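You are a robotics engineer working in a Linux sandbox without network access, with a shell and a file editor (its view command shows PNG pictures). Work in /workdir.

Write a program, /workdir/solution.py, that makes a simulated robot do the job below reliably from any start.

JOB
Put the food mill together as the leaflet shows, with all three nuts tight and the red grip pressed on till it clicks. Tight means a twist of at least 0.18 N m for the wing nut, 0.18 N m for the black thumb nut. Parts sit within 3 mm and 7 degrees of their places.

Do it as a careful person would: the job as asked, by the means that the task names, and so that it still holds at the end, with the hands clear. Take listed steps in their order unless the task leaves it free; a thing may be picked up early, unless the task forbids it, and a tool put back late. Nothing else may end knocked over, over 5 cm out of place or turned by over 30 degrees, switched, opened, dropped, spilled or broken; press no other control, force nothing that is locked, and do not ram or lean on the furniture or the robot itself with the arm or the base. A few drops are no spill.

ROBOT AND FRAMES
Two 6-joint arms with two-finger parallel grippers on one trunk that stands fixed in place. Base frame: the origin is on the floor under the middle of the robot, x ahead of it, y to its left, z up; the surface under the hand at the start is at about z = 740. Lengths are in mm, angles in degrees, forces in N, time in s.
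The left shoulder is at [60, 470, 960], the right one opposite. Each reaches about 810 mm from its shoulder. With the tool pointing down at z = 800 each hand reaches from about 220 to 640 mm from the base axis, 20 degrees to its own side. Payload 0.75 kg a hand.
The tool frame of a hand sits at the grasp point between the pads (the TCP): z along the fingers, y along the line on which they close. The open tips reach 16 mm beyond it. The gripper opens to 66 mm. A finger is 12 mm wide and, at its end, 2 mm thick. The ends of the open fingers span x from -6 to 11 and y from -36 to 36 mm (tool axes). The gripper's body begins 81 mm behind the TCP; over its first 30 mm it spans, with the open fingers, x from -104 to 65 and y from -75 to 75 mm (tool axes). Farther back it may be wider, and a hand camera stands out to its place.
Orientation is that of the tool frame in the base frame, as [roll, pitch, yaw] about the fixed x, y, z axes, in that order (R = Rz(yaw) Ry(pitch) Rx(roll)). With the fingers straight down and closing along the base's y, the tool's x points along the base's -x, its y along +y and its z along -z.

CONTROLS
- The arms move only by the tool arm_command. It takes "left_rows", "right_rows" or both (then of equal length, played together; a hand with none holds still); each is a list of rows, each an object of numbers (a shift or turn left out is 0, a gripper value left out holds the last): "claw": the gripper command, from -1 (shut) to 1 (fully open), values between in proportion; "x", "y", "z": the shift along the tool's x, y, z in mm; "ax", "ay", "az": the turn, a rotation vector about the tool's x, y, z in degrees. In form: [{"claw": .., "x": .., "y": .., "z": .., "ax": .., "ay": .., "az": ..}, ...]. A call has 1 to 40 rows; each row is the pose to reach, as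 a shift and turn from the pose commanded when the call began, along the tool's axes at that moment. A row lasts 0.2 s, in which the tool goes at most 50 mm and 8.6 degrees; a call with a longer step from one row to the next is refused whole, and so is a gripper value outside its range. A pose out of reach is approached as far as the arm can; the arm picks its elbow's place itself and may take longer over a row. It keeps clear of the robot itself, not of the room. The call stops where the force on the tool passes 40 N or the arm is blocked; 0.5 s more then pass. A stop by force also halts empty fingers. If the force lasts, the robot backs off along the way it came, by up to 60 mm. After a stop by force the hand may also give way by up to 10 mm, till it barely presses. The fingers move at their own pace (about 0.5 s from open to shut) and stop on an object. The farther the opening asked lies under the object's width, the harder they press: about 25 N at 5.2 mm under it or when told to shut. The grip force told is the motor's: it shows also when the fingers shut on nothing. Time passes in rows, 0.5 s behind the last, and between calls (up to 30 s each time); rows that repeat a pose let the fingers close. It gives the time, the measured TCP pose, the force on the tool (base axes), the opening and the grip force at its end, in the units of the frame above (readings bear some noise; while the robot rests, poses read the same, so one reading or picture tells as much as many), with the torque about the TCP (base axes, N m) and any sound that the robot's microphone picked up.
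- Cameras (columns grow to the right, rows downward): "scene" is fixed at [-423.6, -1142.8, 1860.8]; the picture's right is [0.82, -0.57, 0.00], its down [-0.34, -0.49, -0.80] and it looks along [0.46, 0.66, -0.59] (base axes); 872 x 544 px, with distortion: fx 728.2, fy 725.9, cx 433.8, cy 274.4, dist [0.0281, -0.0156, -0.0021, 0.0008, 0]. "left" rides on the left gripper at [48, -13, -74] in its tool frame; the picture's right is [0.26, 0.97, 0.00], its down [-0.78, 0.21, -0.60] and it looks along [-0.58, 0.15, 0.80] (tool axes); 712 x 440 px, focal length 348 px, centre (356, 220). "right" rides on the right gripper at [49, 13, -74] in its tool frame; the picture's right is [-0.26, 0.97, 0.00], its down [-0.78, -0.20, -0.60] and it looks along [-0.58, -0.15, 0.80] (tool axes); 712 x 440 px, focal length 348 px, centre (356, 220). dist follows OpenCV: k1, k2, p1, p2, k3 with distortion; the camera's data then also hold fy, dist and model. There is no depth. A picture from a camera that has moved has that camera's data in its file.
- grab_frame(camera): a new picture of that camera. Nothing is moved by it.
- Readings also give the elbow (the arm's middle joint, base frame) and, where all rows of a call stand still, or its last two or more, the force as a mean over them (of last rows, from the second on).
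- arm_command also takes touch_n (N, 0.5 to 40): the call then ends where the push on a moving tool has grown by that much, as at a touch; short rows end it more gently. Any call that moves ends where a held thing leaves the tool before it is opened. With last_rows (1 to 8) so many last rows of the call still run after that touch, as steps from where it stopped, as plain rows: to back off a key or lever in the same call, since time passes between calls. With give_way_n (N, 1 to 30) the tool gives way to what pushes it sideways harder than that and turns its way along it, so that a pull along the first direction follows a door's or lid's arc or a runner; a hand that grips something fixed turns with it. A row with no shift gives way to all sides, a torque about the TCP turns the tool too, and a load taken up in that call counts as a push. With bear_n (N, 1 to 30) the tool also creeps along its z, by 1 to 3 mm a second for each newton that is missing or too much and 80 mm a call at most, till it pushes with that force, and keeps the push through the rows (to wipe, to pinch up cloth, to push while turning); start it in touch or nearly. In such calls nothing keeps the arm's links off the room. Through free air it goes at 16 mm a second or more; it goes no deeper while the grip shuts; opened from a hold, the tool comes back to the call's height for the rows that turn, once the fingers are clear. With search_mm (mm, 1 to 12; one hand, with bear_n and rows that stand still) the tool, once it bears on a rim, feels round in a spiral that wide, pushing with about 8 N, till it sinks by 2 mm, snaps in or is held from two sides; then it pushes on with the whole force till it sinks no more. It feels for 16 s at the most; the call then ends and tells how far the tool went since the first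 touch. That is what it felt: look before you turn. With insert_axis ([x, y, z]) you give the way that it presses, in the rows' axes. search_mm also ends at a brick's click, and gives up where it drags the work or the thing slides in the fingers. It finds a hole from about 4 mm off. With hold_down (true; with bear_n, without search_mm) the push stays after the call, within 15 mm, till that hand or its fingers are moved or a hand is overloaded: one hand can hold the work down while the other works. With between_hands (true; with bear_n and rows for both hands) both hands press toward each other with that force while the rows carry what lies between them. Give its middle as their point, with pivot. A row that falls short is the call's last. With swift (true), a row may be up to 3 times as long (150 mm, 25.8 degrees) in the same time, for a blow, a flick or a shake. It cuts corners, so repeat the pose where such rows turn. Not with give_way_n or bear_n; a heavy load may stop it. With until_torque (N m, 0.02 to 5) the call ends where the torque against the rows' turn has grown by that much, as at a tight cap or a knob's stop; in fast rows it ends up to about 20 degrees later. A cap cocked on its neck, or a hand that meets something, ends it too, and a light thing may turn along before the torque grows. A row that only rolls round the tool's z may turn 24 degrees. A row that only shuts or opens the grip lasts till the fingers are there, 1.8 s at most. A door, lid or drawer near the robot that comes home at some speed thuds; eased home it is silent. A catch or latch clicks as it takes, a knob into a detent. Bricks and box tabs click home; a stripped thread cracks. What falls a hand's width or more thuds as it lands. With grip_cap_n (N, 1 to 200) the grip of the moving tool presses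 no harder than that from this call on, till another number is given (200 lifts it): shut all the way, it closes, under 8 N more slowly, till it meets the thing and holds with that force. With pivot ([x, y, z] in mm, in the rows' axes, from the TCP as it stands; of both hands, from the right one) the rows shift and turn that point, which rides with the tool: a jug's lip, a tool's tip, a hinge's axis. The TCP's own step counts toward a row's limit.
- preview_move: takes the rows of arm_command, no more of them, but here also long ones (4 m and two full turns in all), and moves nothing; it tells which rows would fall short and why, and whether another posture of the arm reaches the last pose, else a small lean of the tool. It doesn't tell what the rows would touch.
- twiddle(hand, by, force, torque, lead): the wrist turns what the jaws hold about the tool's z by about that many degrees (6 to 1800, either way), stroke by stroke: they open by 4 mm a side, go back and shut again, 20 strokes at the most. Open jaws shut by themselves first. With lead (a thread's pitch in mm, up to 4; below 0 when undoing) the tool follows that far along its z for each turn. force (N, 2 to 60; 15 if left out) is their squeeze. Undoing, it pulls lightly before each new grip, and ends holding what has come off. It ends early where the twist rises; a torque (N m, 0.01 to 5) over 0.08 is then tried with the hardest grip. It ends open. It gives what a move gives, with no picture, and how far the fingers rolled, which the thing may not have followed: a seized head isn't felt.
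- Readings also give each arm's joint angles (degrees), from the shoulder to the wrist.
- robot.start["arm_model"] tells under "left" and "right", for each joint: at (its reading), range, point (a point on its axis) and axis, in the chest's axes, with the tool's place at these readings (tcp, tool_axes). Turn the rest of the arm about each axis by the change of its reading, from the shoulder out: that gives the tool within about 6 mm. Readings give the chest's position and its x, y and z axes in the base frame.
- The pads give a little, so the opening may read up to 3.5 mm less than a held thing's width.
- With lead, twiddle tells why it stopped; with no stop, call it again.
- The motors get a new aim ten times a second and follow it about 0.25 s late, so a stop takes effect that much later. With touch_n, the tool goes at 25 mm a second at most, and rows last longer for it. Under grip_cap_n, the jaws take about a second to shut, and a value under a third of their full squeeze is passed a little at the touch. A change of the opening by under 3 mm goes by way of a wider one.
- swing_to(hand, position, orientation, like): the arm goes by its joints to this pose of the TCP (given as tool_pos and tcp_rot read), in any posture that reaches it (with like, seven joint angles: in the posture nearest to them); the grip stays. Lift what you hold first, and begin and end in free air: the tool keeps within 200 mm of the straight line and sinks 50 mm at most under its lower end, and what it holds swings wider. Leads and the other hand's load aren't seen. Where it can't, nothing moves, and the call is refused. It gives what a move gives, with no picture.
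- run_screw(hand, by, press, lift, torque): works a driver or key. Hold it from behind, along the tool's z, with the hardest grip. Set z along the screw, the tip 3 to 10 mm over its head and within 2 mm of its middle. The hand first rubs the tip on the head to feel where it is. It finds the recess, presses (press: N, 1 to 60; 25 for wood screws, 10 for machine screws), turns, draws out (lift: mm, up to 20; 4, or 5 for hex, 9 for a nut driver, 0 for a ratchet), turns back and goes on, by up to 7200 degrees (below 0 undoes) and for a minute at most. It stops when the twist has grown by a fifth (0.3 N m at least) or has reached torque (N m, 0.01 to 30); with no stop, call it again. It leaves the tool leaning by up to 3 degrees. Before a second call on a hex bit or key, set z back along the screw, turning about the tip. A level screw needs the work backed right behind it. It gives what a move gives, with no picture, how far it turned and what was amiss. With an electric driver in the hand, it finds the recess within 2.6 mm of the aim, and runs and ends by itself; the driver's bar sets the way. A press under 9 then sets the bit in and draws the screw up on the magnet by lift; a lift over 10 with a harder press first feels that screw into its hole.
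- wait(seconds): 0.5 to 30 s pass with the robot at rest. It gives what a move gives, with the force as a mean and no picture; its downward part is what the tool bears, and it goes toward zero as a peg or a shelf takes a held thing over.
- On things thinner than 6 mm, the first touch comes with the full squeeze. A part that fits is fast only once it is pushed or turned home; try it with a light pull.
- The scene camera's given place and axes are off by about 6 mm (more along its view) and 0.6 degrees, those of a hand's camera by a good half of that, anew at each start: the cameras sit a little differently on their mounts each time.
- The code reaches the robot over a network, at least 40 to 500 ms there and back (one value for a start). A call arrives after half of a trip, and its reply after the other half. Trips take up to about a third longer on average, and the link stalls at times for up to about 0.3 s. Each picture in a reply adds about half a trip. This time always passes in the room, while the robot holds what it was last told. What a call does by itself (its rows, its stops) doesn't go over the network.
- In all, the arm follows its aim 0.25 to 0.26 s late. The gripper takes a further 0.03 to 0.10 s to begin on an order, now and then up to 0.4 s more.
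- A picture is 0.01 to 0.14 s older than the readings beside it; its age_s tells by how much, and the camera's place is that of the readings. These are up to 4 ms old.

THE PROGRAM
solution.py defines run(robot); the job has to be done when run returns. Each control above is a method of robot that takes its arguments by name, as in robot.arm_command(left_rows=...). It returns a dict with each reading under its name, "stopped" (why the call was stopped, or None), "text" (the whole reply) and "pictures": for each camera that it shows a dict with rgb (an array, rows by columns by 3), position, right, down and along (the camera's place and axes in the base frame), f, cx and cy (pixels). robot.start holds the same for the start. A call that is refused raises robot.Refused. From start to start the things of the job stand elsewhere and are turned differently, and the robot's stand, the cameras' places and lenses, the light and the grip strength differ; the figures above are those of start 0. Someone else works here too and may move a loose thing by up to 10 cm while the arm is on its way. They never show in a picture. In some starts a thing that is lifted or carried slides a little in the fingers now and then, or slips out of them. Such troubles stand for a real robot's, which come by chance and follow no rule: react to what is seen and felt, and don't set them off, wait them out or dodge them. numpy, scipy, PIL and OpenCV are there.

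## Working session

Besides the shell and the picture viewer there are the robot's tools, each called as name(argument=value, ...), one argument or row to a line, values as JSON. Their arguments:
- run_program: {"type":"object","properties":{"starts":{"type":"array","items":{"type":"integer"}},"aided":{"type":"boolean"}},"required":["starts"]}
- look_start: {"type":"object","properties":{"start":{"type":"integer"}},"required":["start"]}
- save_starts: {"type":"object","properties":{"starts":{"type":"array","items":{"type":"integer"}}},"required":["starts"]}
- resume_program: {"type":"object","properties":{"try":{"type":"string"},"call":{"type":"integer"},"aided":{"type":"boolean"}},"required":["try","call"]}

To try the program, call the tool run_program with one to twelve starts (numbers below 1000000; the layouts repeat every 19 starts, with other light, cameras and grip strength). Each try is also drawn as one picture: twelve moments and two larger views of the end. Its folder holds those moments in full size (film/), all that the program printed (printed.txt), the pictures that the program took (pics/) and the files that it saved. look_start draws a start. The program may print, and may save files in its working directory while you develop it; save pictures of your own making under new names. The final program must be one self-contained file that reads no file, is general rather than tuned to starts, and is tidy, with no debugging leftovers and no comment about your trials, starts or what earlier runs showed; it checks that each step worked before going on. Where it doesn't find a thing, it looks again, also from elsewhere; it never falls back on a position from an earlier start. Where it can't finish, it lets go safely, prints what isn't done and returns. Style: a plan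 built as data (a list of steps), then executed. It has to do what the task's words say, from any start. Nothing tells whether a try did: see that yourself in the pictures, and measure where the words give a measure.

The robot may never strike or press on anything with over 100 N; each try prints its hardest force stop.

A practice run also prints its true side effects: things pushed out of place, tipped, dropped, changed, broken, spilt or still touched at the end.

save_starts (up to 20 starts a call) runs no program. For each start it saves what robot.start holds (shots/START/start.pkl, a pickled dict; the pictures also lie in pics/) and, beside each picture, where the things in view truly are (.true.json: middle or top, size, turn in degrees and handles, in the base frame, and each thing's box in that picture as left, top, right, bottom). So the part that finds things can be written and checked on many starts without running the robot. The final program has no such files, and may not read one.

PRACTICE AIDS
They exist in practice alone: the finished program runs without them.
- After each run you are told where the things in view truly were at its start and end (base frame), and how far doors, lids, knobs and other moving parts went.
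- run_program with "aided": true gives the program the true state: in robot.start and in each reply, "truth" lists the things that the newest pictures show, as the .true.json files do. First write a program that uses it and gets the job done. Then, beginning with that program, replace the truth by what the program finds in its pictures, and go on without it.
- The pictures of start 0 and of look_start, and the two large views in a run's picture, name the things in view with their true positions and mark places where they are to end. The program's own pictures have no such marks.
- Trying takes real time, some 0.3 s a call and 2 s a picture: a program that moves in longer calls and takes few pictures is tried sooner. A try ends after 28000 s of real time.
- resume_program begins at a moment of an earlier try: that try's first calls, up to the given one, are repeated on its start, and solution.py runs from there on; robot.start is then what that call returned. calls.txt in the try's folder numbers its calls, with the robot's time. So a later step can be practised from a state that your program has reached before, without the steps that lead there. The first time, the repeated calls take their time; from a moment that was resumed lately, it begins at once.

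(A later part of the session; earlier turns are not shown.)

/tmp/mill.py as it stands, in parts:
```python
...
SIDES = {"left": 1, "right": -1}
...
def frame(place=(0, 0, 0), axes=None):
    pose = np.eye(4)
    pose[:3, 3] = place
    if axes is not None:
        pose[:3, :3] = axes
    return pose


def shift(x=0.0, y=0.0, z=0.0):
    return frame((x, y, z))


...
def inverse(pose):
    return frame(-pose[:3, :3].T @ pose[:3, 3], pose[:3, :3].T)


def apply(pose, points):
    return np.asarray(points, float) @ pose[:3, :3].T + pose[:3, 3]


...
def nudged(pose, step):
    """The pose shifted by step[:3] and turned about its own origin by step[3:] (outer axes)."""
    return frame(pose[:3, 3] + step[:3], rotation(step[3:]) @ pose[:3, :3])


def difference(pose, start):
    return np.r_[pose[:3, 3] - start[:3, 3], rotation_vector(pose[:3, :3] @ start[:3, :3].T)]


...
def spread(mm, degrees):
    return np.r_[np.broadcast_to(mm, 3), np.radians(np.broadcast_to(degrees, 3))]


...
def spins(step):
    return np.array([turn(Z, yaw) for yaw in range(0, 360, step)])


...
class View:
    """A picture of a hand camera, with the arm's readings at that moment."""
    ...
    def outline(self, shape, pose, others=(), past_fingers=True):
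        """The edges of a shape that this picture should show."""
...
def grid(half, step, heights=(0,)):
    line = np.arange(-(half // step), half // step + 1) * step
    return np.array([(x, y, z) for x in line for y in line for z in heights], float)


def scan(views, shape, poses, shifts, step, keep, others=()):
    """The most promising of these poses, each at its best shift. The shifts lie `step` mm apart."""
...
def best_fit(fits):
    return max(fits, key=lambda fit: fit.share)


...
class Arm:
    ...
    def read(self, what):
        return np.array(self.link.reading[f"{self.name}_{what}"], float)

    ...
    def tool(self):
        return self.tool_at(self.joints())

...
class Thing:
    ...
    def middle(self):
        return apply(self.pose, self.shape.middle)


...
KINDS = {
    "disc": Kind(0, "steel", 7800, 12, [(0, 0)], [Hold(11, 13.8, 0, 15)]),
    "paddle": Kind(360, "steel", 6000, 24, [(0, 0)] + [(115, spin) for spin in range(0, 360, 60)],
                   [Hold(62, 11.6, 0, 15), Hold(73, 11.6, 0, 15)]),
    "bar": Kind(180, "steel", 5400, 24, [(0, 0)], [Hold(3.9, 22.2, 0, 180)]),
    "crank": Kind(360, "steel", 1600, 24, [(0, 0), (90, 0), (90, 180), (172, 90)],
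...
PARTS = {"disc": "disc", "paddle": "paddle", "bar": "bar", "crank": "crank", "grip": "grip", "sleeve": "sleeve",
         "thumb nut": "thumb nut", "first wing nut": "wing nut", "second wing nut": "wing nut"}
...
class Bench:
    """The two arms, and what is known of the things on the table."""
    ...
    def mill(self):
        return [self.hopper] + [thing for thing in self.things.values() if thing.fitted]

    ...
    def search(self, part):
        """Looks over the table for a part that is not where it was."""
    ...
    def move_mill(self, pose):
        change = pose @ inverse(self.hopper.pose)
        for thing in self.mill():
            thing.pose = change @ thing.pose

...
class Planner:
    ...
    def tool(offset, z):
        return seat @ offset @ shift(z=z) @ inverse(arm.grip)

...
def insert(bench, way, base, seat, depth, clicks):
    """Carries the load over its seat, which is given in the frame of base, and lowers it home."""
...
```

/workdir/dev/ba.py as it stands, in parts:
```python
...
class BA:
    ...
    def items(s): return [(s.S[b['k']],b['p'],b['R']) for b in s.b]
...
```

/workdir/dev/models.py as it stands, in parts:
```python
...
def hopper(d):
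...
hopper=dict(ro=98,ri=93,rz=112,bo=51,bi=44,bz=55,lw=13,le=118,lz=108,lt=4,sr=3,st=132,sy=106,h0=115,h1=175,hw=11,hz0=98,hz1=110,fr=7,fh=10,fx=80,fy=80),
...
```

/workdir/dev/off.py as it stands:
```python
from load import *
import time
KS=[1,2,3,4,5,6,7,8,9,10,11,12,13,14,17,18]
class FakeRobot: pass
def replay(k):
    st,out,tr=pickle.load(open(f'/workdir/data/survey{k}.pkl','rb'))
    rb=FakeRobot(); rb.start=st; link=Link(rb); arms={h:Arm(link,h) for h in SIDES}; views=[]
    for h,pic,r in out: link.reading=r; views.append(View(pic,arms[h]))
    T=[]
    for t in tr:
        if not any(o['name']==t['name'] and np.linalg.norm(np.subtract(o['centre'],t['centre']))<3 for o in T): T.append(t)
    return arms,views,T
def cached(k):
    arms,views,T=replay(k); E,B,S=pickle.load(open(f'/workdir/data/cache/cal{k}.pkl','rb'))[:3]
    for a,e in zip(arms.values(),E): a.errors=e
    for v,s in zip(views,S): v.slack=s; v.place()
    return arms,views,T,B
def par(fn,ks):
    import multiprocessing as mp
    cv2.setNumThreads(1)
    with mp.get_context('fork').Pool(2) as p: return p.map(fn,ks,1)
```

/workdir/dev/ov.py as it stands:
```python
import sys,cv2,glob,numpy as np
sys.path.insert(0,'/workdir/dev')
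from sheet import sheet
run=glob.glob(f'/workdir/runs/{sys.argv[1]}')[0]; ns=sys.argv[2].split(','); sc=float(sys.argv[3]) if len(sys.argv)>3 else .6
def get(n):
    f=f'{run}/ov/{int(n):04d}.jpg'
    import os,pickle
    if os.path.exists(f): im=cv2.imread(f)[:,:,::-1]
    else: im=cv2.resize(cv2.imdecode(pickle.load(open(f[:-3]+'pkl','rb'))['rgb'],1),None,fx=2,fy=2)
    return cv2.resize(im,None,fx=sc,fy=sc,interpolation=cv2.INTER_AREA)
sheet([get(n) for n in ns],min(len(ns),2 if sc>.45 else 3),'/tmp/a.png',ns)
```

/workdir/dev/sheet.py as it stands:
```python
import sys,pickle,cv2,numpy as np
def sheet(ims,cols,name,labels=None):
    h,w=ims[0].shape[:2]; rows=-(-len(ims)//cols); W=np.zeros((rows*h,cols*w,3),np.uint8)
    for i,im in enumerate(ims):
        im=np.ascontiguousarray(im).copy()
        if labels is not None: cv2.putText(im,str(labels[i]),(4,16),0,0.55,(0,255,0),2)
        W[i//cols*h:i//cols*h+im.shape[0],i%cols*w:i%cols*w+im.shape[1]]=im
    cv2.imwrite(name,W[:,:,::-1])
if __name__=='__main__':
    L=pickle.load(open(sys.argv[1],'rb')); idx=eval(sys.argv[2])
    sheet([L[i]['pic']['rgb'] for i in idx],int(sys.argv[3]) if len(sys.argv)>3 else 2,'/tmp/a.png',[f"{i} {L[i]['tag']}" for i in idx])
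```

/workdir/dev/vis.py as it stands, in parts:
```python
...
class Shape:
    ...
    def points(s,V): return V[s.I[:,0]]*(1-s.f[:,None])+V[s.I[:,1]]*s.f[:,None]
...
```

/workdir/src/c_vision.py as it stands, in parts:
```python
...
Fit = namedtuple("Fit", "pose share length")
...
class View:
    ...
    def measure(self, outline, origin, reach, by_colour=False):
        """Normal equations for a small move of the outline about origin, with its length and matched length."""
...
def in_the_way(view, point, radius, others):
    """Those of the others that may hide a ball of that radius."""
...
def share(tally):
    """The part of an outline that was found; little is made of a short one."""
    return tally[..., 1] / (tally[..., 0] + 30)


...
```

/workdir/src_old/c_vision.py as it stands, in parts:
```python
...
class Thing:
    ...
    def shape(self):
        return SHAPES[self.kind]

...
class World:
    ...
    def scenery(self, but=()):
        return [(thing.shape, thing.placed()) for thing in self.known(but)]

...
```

View /tmp/a.png

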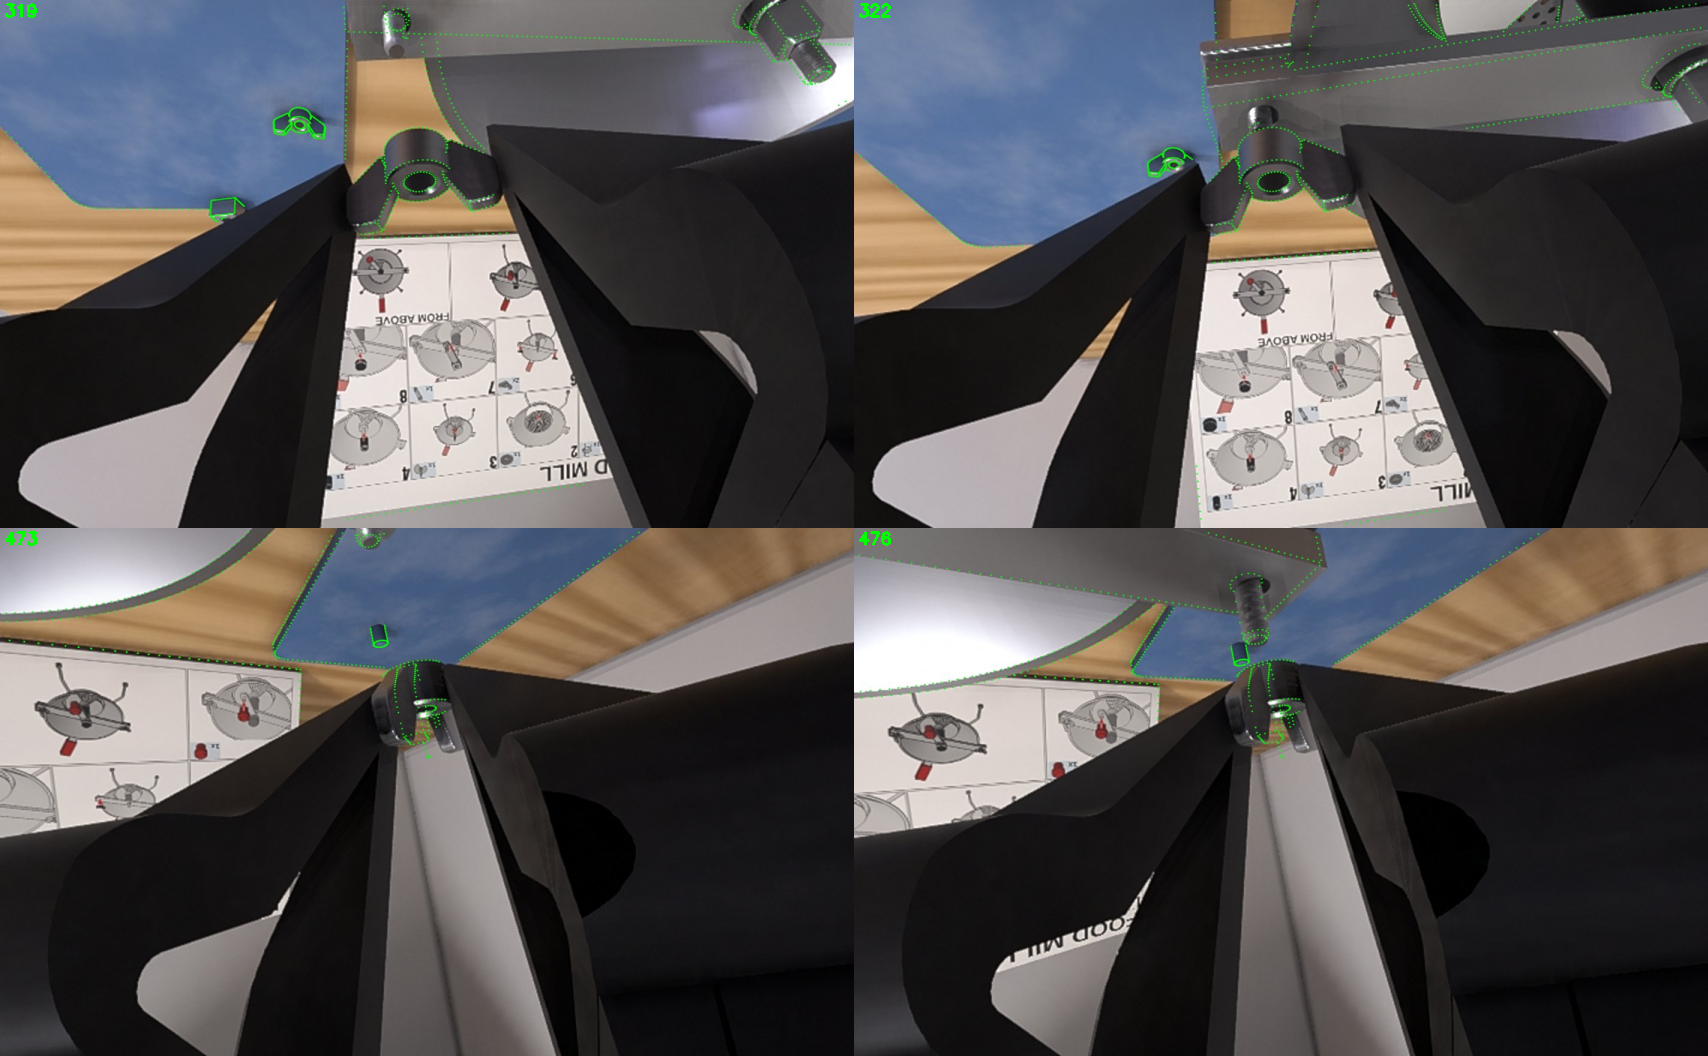

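```bash
cd /workdir; cat dev/load.py; cat dev/mock.py; cat > dev/rv.py <<'EOF'
# replay of views recorded by trace.py
import sys,glob,pickle
sys.path.insert(0,'/workdir/dev')
from load import *
import load
np.set_printoptions(precision=2,suppress=True,linewidth=200)
class FakeArm:
    def __init__(s,d): s.d=d; s.opening=d['opening']; s.name=d['arm']; s.side=SIDES[s.name]
    def joints(s): return s.d['joints']
    def tool_at(s,j): return s.d['tool']
    def mount(s): return inverse(s.d['tool'])@s.d['camera']
def rdir(run): return glob.glob(f'/workdir/runs/{run}')[0]
def rview(run,n):
    d=pickle.load(open(f'{rdir(run)}/ov/{n:04d}.pkl','rb'))
    v=View(dict(rgb=cv2.imdecode(d['rgb'],1),f=d['focal'],cx=d['centre'][0]+.5,cy=d['centre'][1]+.5),FakeArm(d))
    return v,d
def rbench(run,n):
    v,d=rview(run,n)
    b=Bench.__new__(Bench)
    kinds = {"left board": "board", "right board": "board", "peg": "peg", "leaflet": "leaflet", "hopper": "hopper", **PARTS}
    st=max((pickle.load(open(f,'rb')) for f in glob.glob(rdir(run)+'/state*.pkl')),key=lambda s:s['n'] if s['n']<=n else -1)
    b.things={k:Thing(k,kind,d['things'][k],None,st['things'][k][1]) for k,kind in kinds.items()}
    b.hopper=b.things['hopper']; b.top=st['top']; b.failures=0; b.random=np.random.default_rng(0)
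    a=v.arm; a.load=None; held=[]
    if d['load']:
        a.load=b.things[d['load'][0]]; a.grip,a.taken=d['load'][1:3]; held=[(a.load.shape,v.tool@a.grip)]
        a.hold=min(KINDS[a.load.kind].holds,key=lambda h:abs(h.width-a.opening))
    b.arms=[a]
    return b,v,held,d
def dd(a,b): d=difference(a,b); return np.r_[d[:3],np.degrees(d[3:])]
def draw(v,items,sc=2):
    im=cv2.resize(v.rgb,None,fx=sc,fy=sc,interpolation=cv2.INTER_CUBIC)
    for i,(sh,p) in enumerate(items):
        for x,y in (v.outline(sh,p,items[:i]+items[i+1:]).pixels*sc+(sc-1)/2).clip(-50,5000): cv2.circle(im,(int(x*4),int(y*4)),3,(0,255,0),-1,cv2.LINE_AA,2)
    return im
EOF
python dev/ov.py 027_start0 104,107 0.6; cp /tmp/a.png /tmp/b.png; grep -h "torque grew" runs/016*/printed.txt runs/021*/printed.txt runs/017*/printed.txt | head -3 | cut -c1-400
```

```text
import glob,sys
sys.path.insert(0,'/workdir/dev')
SRC=''.join(open(f).read() for f in sorted(glob.glob('/workdir/src/*.py')))
open('/tmp/mill.py','w').write(SRC); sys.path.insert(0,'/tmp')
from mill import *
import pickle
from sheet import sheet
np.set_printoptions(precision=2,suppress=True,linewidth=170)
def draw(v,items,scale=1,crop=None,gamma=1,others=(),in_hand=False,cloud=False):
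    im=cv2.resize((255*(v.rgb/255.)**gamma).astype(np.uint8),None,fx=scale,fy=scale,interpolation=cv2.INTER_CUBIC)
    for i,(sh,p) in enumerate(items):
        u=v.project(apply(p,sh.cloud)) if cloud else v.outline(sh,p,items[:i]+items[i+1:]+list(others),not in_hand).pixels
        for x,y in ((u+.5)*scale-.5).clip(-50,5000): cv2.circle(im,(int(x*4),int(y*4)),2,(0,255,0),-1,cv2.LINE_AA,2)
    return im if crop is None else im[crop[1]*scale:crop[3]*scale,crop[0]*scale:crop[2]*scale]
def eul(T): return Rotation.from_matrix(T[:3,:3]).as_euler('xyz',degrees=True)
from off import *
import mill
def make(k):
    arms,views,T,B=cached(k)
    st=pickle.load(open(f'/workdir/data/survey{k}.pkl','rb'))[0]
    rb=FakeRobot(); rb.start=st; b=Bench(rb)
    for a in b.arms: a.errors=arms[a.name].errors
    for n,p in zip(('left board','right board','hopper','leaflet'),B): b.things[n].pose=p
    t0=time.time(); b.find_loose(views)
    print(k,round(time.time()-t0),[(t.name[:6],None if t.pose is None else round(tilt(t.pose))) for t in b.loose() if t.pose is None or tilt(t.pose)>6],flush=True)
    pickle.dump((b.top,{n:t.pose for n,t in b.things.items()},[a.errors for a in b.arms],st),open(f'/workdir/data/cache/mock{k}.pkl','wb'))
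def bench(k):
    top,poses,E,st=pickle.load(open(f'/workdir/data/cache/mock{k}.pkl','rb'))
    rb=FakeRobot(); rb.start=st; b=Bench(rb); b.top=top
    for n,p in poses.items(): b.things[n].pose=p
    for a,e in zip(b.arms,E): a.errors=e
    return b
if __name__=='__main__': par(make,KS)
   STOP 609 stopped in row 13 (left hand): the torque grew by the amount asked; the commanded pose is now the measured one
turned 926.6 [379.54 104.3  895.96] tilt 2.7 lag [ 0. -0.  0.] F [-1.   0.2  0.2] Tz -0.01 open 24.5 23.4 stopped in row 13 (left hand): the torque grew by the amount asked; the commanded pose is now the measured one []
   post 926.6 [415.59  43.86 891.25] tilt 78.2 lag [-0.78  3.99 14.4 ] F [-0.7 -0.4  0. ] Tz 0.02 open 0.0 19.7 stopped in row 13 (left hand): the torque grew by the amount asked; the commanded pose is now the measured one []
```

View /tmp/b.png

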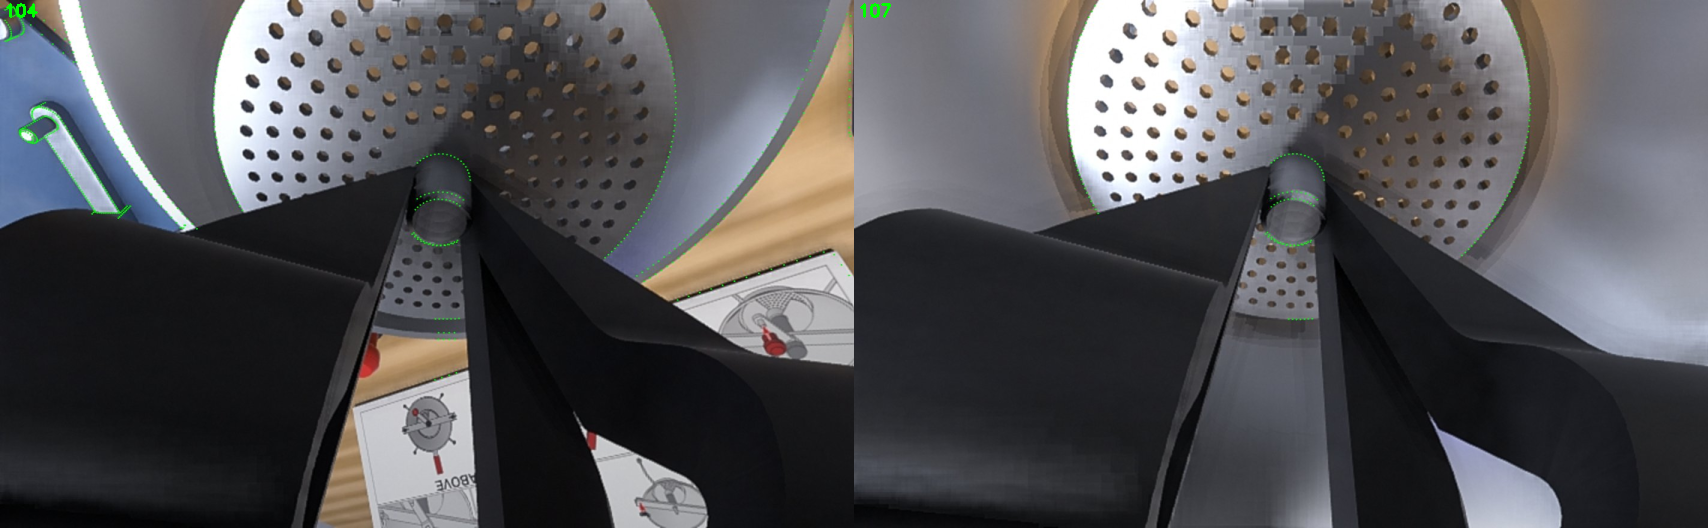

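```bash
cd /workdir; python - <<'EOF'
import re
def sub(f,a,b,n=1):
    s=open(f).read(); assert s.count(a)>=1,(f,a); assert n!=1 or s.count(a)==1,(f,a,s.count(a)); open(f,'w').write(s.replace(a,b))
open('/workdir/dev/ed.py','w').write('''
def sub(f,a,b,n=1):
    f='/workdir/src/'+f+'.py' if '/' not in f else f
    s=open(f).read(); assert s.count(a)>=1,(f,a); assert n!=1 or s.count(a)==1,(f,a,s.count(a)); open(f,'w').write(s.replace(a,b))
def fn(f,name,new,indent=''):
    import re
    f='/workdir/src/'+f+'.py'
    s=open(f).read()
    m=re.search(r'^%sdef %s\\(.*?(?=^\\n+%s\\S|^\\n+\\S|\\Z)'%(indent,name,indent),s,re.S|re.M); assert m,name
    open(f,'w').write(s[:m.start()]+new.strip('\\n')+'\\n'+s[m.end():] if new else s[:m.start()]+s[m.end():].lstrip('\\n'))
''')
EOF
cp -r src /tmp/src_bak; python - <<'EOF'
import sys; sys.path.insert(0,'/workdir/dev')
from ed import *
fn('c_vision','align','''
def align(views, shape, pose, doubt, within, others=(), axes=np.eye(3), riders=()):
    """Fits a shape, and the riders that move with it, to the pictures, from a pose that is off by about `within` mm.

    doubt, given along `axes`, tells how freely it may shift and turn about its middle.
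    """
    start = centre = pose @ frame(shape.middle)
    members = [(member, inverse(start) @ place) for member, place in [(shape, pose), *riders]]
    covers = [in_the_way(view, start[:3, 3], shape.radius + 3 * within, others) for view in views]
    prior = np.kron(np.eye(2), axes) @ np.diag(doubt ** -2.0) @ np.kron(np.eye(2), axes.T)
    for mm in [*np.geomspace(within, 0.35, 3 + int(2 * np.log(within / 0.35))), 0.35]:
        normal, pull, tally = prior, -prior @ difference(centre, start), np.zeros(2)
        placed = [(member, centre @ local) for member, local in members]
        for (view, cover), k in product(zip(views, covers), range(len(placed))):
            outline = view.outline(*placed[k], cover + placed[:k] + placed[k + 1:])
            scale = view.scale(outline.points.mean(0)) if len(outline.points) else 1
            matrix, vector, counts = view.measure(outline, centre[:3, 3], max(1.2, mm * scale))
            normal, pull, tally = normal + matrix, pull + vector, tally + counts
        centre = nudged(centre, np.linalg.solve(normal, pull))
    return Fit(centre @ members[0][1], share(tally), tally[0])
''')
EOF
diff /tmp/src_bak/c_vision.py src/c_vision.py | head -40
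cat > /tmp/t1.py <<'EOF'
import sys; sys.path.insert(0,'/workdir/dev')
from rv import *
import time
rng=np.random.default_rng(0)
for run,n,n0 in [('027_start9',140,140),('027_start9',143,140),('027_start9',212,212),('027_start9',241,241),('027_start9',277,277),('027_start9',280,277),('027_start9',319,319),('027_start9',322,319),('027_start9',367,367),('027_start9',370,367),('027_start9',385,385),('027_start9',473,473),('027_start9',476,473),('027_start0',104,104),('027_start0',107,104)]:
    b,v,held,d=rbench(run,n)
    b0,_,_,_=rbench(run,n0)
    for t,t0 in zip(b.mill(),b0.mill()): t.pose=t0.pose
    riders=[t for t in b.mill() if t.kind in('bar','sleeve')]
    P0=b.hopper.pose
    pt=(v.tool)[:3,3]
    for R in ([],riders)[:1+bool(riders)]:
        out=[]
        for k in range(6):
            b.move_mill(nudged(P0,np.r_[rng.normal(0,1.5,2),rng.normal(0,.7),0,0,np.radians(rng.normal(0,.4))]*(k>0)))
            f=align([v],b.hopper.shape,b.hopper.pose,spread((4,4,1.2),(.2,.2,1)),2.5,b.scenery(b.hopper,*R)+held,riders=scenery(R))
            loc=apply(inverse(P0),np.r_[pt[:2],860])
            out.append(np.r_[apply(f.pose,loc)-apply(P0,loc),dd(f.pose,P0)[5],f.share,f.length])
        out=np.array(out); print(run[-2:],n,len(R),out[0],'sd',out.std(0)[:5])
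EOF
export OMP_NUM_THREADS=1 OPENBLAS_NUM_THREADS=1; python /tmp/t1.py
```

```text
189,190c189,190
< def align(views, shape, pose, doubt, within, others=(), axes=np.eye(3)):
<     """Fits one shape to the pictures, from a pose that is off by about `within` mm.
---
> def align(views, shape, pose, doubt, within, others=(), axes=np.eye(3), riders=()):
>     """Fits a shape, and the riders that move with it, to the pictures, from a pose that is off by about `within` mm.
194,195c194,195
<     middle = frame(shape.middle)
<     start = pose = pose @ middle
---
>     start = centre = pose @ frame(shape.middle)
>     members = [(member, inverse(start) @ place) for member, place in [(shape, pose), *riders]]
199,202c199,204
<         normal, pull, tally = prior, -prior @ difference(pose, start), np.zeros(2)
<         for view, cover in zip(views, covers):
<             outline = view.outline(shape, pose @ inverse(middle), cover)
<             matrix, vector, counts = view.measure(outline, pose[:3, 3], max(1.2, mm * view.scale(pose[:3, 3])))
---
>         normal, pull, tally = prior, -prior @ difference(centre, start), np.zeros(2)
>         placed = [(member, centre @ local) for member, local in members]
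>         for (view, cover), k in product(zip(views, covers), range(len(placed))):
>             outline = view.outline(*placed[k], cover + placed[:k] + placed[k + 1:])
>             scale = view.scale(outline.points.mean(0)) if len(outline.points) else 1
>             matrix, vector, counts = view.measure(outline, centre[:3, 3], max(1.2, mm * scale))
204,205c206,207
<         pose = nudged(pose, np.linalg.solve(normal, pull))
<     return Fit(pose @ inverse(middle), share(tally), tally[0])
---
>         centre = nudged(centre, np.linalg.solve(normal, pull))
>     return Fit(centre @ members[0][1], share(tally), tally[0])
t9 140 0 [  0.04   0.35  -0.65   0.06   0.92 962.02] sd [1.9  0.82 0.21 0.28 0.27]
t9 143 0 [ 0.13  1.4  -0.38 -0.07  0.32 29.61] sd [0.66 1.52 0.61 0.33 0.11]
t9 212 0 [ -0.18   0.49   0.05   0.05   0.87 966.2 ] sd [1.26 1.8  0.32 0.48 0.25]
t9 241 0 [  0.2   -0.29   0.05   0.2    0.87 961.59] sd [0.01 0.01 0.   0.1  0.01]
t9 277 0 [ -0.44  -1.86   0.65   0.22   0.71 873.04] sd [2.09 1.45 0.15 0.61 0.19]
t9 277 1 [ -0.44  -1.86   0.65   0.22   0.71 873.04] sd [0.69 1.37 0.51 0.02 0.21]
t9 280 0 [ -0.5   -1.45   0.73   0.03   0.68 910.61] sd [0.57 0.22 0.47 0.05 0.12]
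t9 280 1 [ -0.5   -1.45   0.73   0.03   0.68 910.61] sd [0.55 1.2  1.11 0.15 0.18]
t9 319 0 [  0.96  -0.9    0.23  -0.06   0.54 323.67] sd [0.36 0.67 0.44 0.56 0.15]
t9 319 2 [  1.63  -0.38  -0.22  -0.29   0.59 775.45] sd [1.28 0.73 1.2  0.27 0.17]
t9 322 0 [  0.3   -0.59   0.12  -0.1    0.71 295.95] sd [1.63 0.1  0.55 0.75 0.13]
t9 322 2 [   0.45    0.93    1.01   -0.5     0.68 1461.28] sd [2.27 0.48 0.89 0.36 0.23]
t9 367 0 [  0.11  -0.58   1.68   1.15   0.76 854.89] sd [0.55 0.84 1.13 1.11 0.25]
t9 367 2 [   0.5    -0.5     1.71    1.36    0.61 1112.75] sd [0.27 0.05 0.08 0.15 0.01]
t9 370 0 [ -1.16  -1.07   0.86   0.13   0.85 833.4 ] sd [1.84 0.89 0.93 0.19 0.23]
t9 370 2 [  -0.52   -0.98    0.92    0.47    0.69 1088.99] sd [1.   1.1  0.83 0.52 0.23]
t9 385 0 [ -0.21  -0.46   0.59  -0.01   0.72 657.86] sd [0.49 0.06 0.36 0.24 0.02]
t9 385 2 [  -0.27   -0.47    0.43   -0.07    0.67 1878.41] sd [0.98 1.93 0.85 0.08 0.18]
t9 473 0 [  1.65   1.01  -0.45  -0.24   0.83 554.21] sd [0.26 0.1  0.11 0.19 0.02]
t9 473 2 [  1.65   1.    -0.45  -0.24   0.83 554.18] sd [1.12 1.8  0.79 0.47 0.18]
t9 476 0 [  1.1    0.64   0.01  -0.12   0.82 680.85] sd [1.78 1.54 0.16 0.33 0.14]
t9 476 2 [   1.37    0.86    0.1    -0.54    0.74 1239.91] sd [0.19 0.07 0.16 0.06 0.  ]
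t0 104 0 [   0.15    1.25    0.52   -0.03    0.88 1075.91] sd [0.12 0.99 1.   0.21 0.11]
t0 107 0 [ 0.  0. -0.  0.  0.  0.] sd [1.07 1.13 0.5  0.28 0.  ]
```

```bash
cd /workdir; cat > /tmp/t1.py <<'EOF'
import sys; sys.path.insert(0,'/workdir/dev')
from rv import *
import time
rng=np.random.default_rng(0)
def track(b,views,held,R,mode):
    others=b.scenery(b.hopper,*R)+held; pose=b.hopper.pose
    if mode==0: steps=[np.eye(4)]+[spin@shift(x=3)@inverse(spin) for spin in spins(60)]
    else:
        steps=[np.eye(4)]+[scan(views,t.shape,[t.pose],grid(6,1.5,(-1.5,0,1.5)),1.5,1,b.scenery(t)+held)[0]@inverse(t.pose) for t in [b.hopper]+R[:1]]
    return best_fit([align(views,b.hopper.shape,s@pose,spread((3,3,1.2),(.2,.2,.7)),2,others,riders=[(t.shape,s@t.pose) for t in R]) for s in steps])
for run,n,n0 in [('027_start9',140,140),('027_start9',212,212),('027_start9',277,277),('027_start9',280,277),('027_start9',319,319),('027_start9',322,319),('027_start9',367,367),('027_start9',370,367),('027_start9',385,385),('027_start9',473,473),('027_start9',476,473),('027_start0',104,104)]:
    b,v,held,d=rbench(run,n)
    b0,_,_,_=rbench(run,n0)
    for t,t0 in zip(b.mill(),b0.mill()): t.pose=t0.pose
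    R=[t for t in b.mill() if t.kind in('bar',)]
    P0=b.hopper.pose
    pt=(v.tool)[:3,3]
    for mode in (0,1):
        out=[]; t0=time.time(); rng=np.random.default_rng(n)
        for k in range(8):
            b.move_mill(nudged(P0,np.r_[rng.normal(0,2,2),rng.normal(0,.8),0,0,np.radians(rng.normal(0,.4))]*(k>0)))
            f=track(b,[v],held,R,mode)
            loc=apply(inverse(P0),np.r_[pt[:2],860])
            out.append(np.r_[apply(f.pose,loc)-apply(P0,loc),dd(f.pose,P0)[5],f.share,f.length])
        out=np.array(out); print(run[-2:],n,mode,out[0],'sd',out.std(0)[:5],round((time.time()-t0)/8,2))
EOF
export OMP_NUM_THREADS=1 OPENBLAS_NUM_THREADS=1; python /tmp/t1.py
```

```text
t9 140 0 [  0.04   0.36  -0.65   0.03   0.92 961.96] sd [0.82 0.39 0.96 0.38 0.08] 0.16
t9 140 1 [  0.04   0.36  -0.65   0.03   0.92 961.96] sd [0.02 0.01 0.   0.39 0.  ] 0.06
t9 212 0 [ -0.19   0.5    0.05   0.05   0.87 966.31] sd [0.04 0.01 0.   0.07 0.  ] 0.19
t9 212 1 [ -0.18   0.49   0.05   0.03   0.87 966.19] sd [0.01 0.   0.   0.08 0.  ] 0.06
t9 277 0 [ -0.44  -1.86   0.66   0.21   0.71 873.04] sd [1.04 0.22 0.94 0.08 0.11] 0.24
t9 277 1 [ -0.44  -1.86   0.66   0.21   0.71 873.04] sd [0.02 0.03 0.01 0.01 0.01] 0.09
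t9 280 0 [ -0.5   -1.44   0.73   0.03   0.68 910.62] sd [0.04 0.05 0.01 0.03 0.01] 0.21
t9 280 1 [ -0.5   -1.45   0.73   0.03   0.68 910.62] sd [0.01 0.01 0.01 0.01 0.01] 0.06
t9 319 0 [  0.54  -0.92   1.16  -0.23   0.65 766.47] sd [0.48 0.41 0.58 0.06 0.05] 0.33
t9 319 1 [ -0.34  -1.06   2.39  -0.25   0.66 763.38] sd [0.92 0.23 1.21 0.02 0.03] 0.19
t9 322 0 [   0.4     0.95    1.06   -0.46    0.69 1449.21] sd [1.22 0.29 0.94 0.07 0.13] 0.33
t9 322 1 [   0.39    0.95    1.07   -0.46    0.68 1453.8 ] sd [0.12 0.01 0.14 0.02 0.01] 0.17
t9 367 0 [   0.22   -0.55    1.74    1.2     0.61 1107.67] sd [0.88 1.01 0.68 0.44 0.14] 0.3
t9 367 1 [   0.22   -0.55    1.74    1.2     0.61 1111.27] sd [0.68 0.13 0.16 0.37 0.01] 0.18
t9 370 0 [  -0.42   -0.96    0.93    0.52    0.7  1079.77] sd [2.96 0.31 0.15 1.54 0.07] 0.22
t9 370 1 [  -0.58   -0.98    0.94    0.43    0.69 1084.81] sd [2.63 0.36 0.52 1.34 0.04] 0.16
t9 385 0 [  -0.32   -0.46    0.17   -0.06    0.7  1795.77] sd [0.12 0.51 0.31 0.01 0.03] 0.3
t9 385 1 [  -0.32   -0.46    0.17   -0.06    0.7  1795.71] sd [0.34 1.72 0.65 0.04 0.03] 0.21
t9 473 0 [  1.74   1.01  -0.58  -0.15   0.84 548.87] sd [0.26 0.2  0.38 0.2  0.02] 0.44
t9 473 1 [  0.89   0.56   0.21  -0.24   0.84 554.  ] sd [1.1  1.46 1.2  0.33 0.21] 0.31
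t9 476 0 [   0.39    0.53    0.89   -0.62    0.75 1253.69] sd [0.61 0.26 0.51 0.14 0.01] 0.27
t9 476 1 [   1.39    0.86    0.08   -0.51    0.74 1238.75] sd [0.36 2.34 0.39 0.62 0.17] 0.18
t0 104 0 [   0.18    1.23    0.52   -0.03    0.88 1075.46] sd [0.05 0.03 0.01 0.29 0.  ] 0.17
t0 104 1 [   0.15    1.24    0.52   -0.03    0.88 1075.87] sd [0.02 0.01 0.   0.29 0.  ] 0.06
```

```bash
cd /workdir; cut -c1-170 runs/022*/printed.txt | tail -32
```

```text
      miss [0.55 0.83 2.06] lead [ 0.08 -0.62 -0.08] fr [0.14 0.94 0.33] q [54.16 45.62 52.21]
      miss [0.25 0.54 1.06] lead [ 0.09 -0.74  0.02] fr [0.14 0.95 0.33] q [54.15 45.7  51.86]
      miss [-0.73 -0.67 -3.25] lead [ 0.09 -0.56  0.09] fr [0.14 0.95 0.33] q [54.15 45.52 51.51]
      miss [-0.95 -1.   -3.56] lead [0.09 0.59 0.34] fr [0.14 0.95 0.33] q [54.15 45.53 51.46]
      miss [-1.06 -1.62 -3.46] lead [0.06 0.62 0.63] fr [0.14 0.95 0.33] q [54.18 45.6  51.37]
      miss [-0.51 -0.46  0.35] lead [0.08 0.59 0.34] fr [0.14 0.95 0.33] q [54.15 45.66 51.92]
      miss [-0.21 -0.17  1.25] lead [0.06 0.67 0.12] fr [0.14 0.94 0.33] q [54.17 45.57 52.25]
True
grip in hopper [ 48.89 -50.7  147.59] tilt 1.5 yaw 19.5
   [-0.4 -0.9 14.5] ex-1.2 F[-3. -5.  1.]
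   [-0.9 -1.9  9.7] ex-3.0 F[4. 5. 3.]
   [-0.7 -1.5  9.2] ex-0.5 F[-1. -2.  4.]
   [-1.5 -2.2  4.7] ex-2.0 F[ -8. -10.   2.]
   [-1.  -1.8  4.6] ex0.9 F[2. 4. 4.]
   [-0.5 -1.   4.2] ex3.5 F[1. 2. 6.]
   [ 0.3 -0.5  3.1] ex5.4 F[ 4.  4. 10.]['heard: snap']
   [ 1.1 -0.   2.6] ex7.9 F[ 4.  4. 11.]
   [2.2 0.6 2.1] ex10.4 F[ 4.  4. 12.]
   [2.5 0.9 2.1] ex13.4 F[ 1. -1. 12.]
   [3.  1.5 1.5] ex15.8 F[ 2.  1. 13.]
   [4.1 2.  1.2] ex18.5 F[ 1. -1. 14.]
   [5.1 2.8 1. ] ex21.3 F[ 2.  0. 17.]
   [5.7 3.6 0.8] ex24.1 F[ 4.  4. 19.]
   [6.8 4.3 0.3] ex26.6 F[ 1.  2. 19.]['heard: pop']
   [7.2 4.9 0.4] ex29.6 F[ 5.  5. 22.]['heard: snap']
   [7.5 5.2 0.4] ex32.6 F[ 5.  3. 23.]
grip in hopper [ 55.65 -44.82 129.22] tilt 3.8 yaw 19.4
[([434.0, 56.0, 887.0], 131.0, 3, [868.0, 907.0])] []
saved s16.pkl call 681
placed {'grip': 0.72, 'hopper': 0.56, 'crank': 0.08}
grip in hopper [ 54.63 -43.31 130.44] tilt 2.6 yaw 19.6
[([433.0, 58.0, 888.0], 131.0, 3, [869.0, 908.0])]
```

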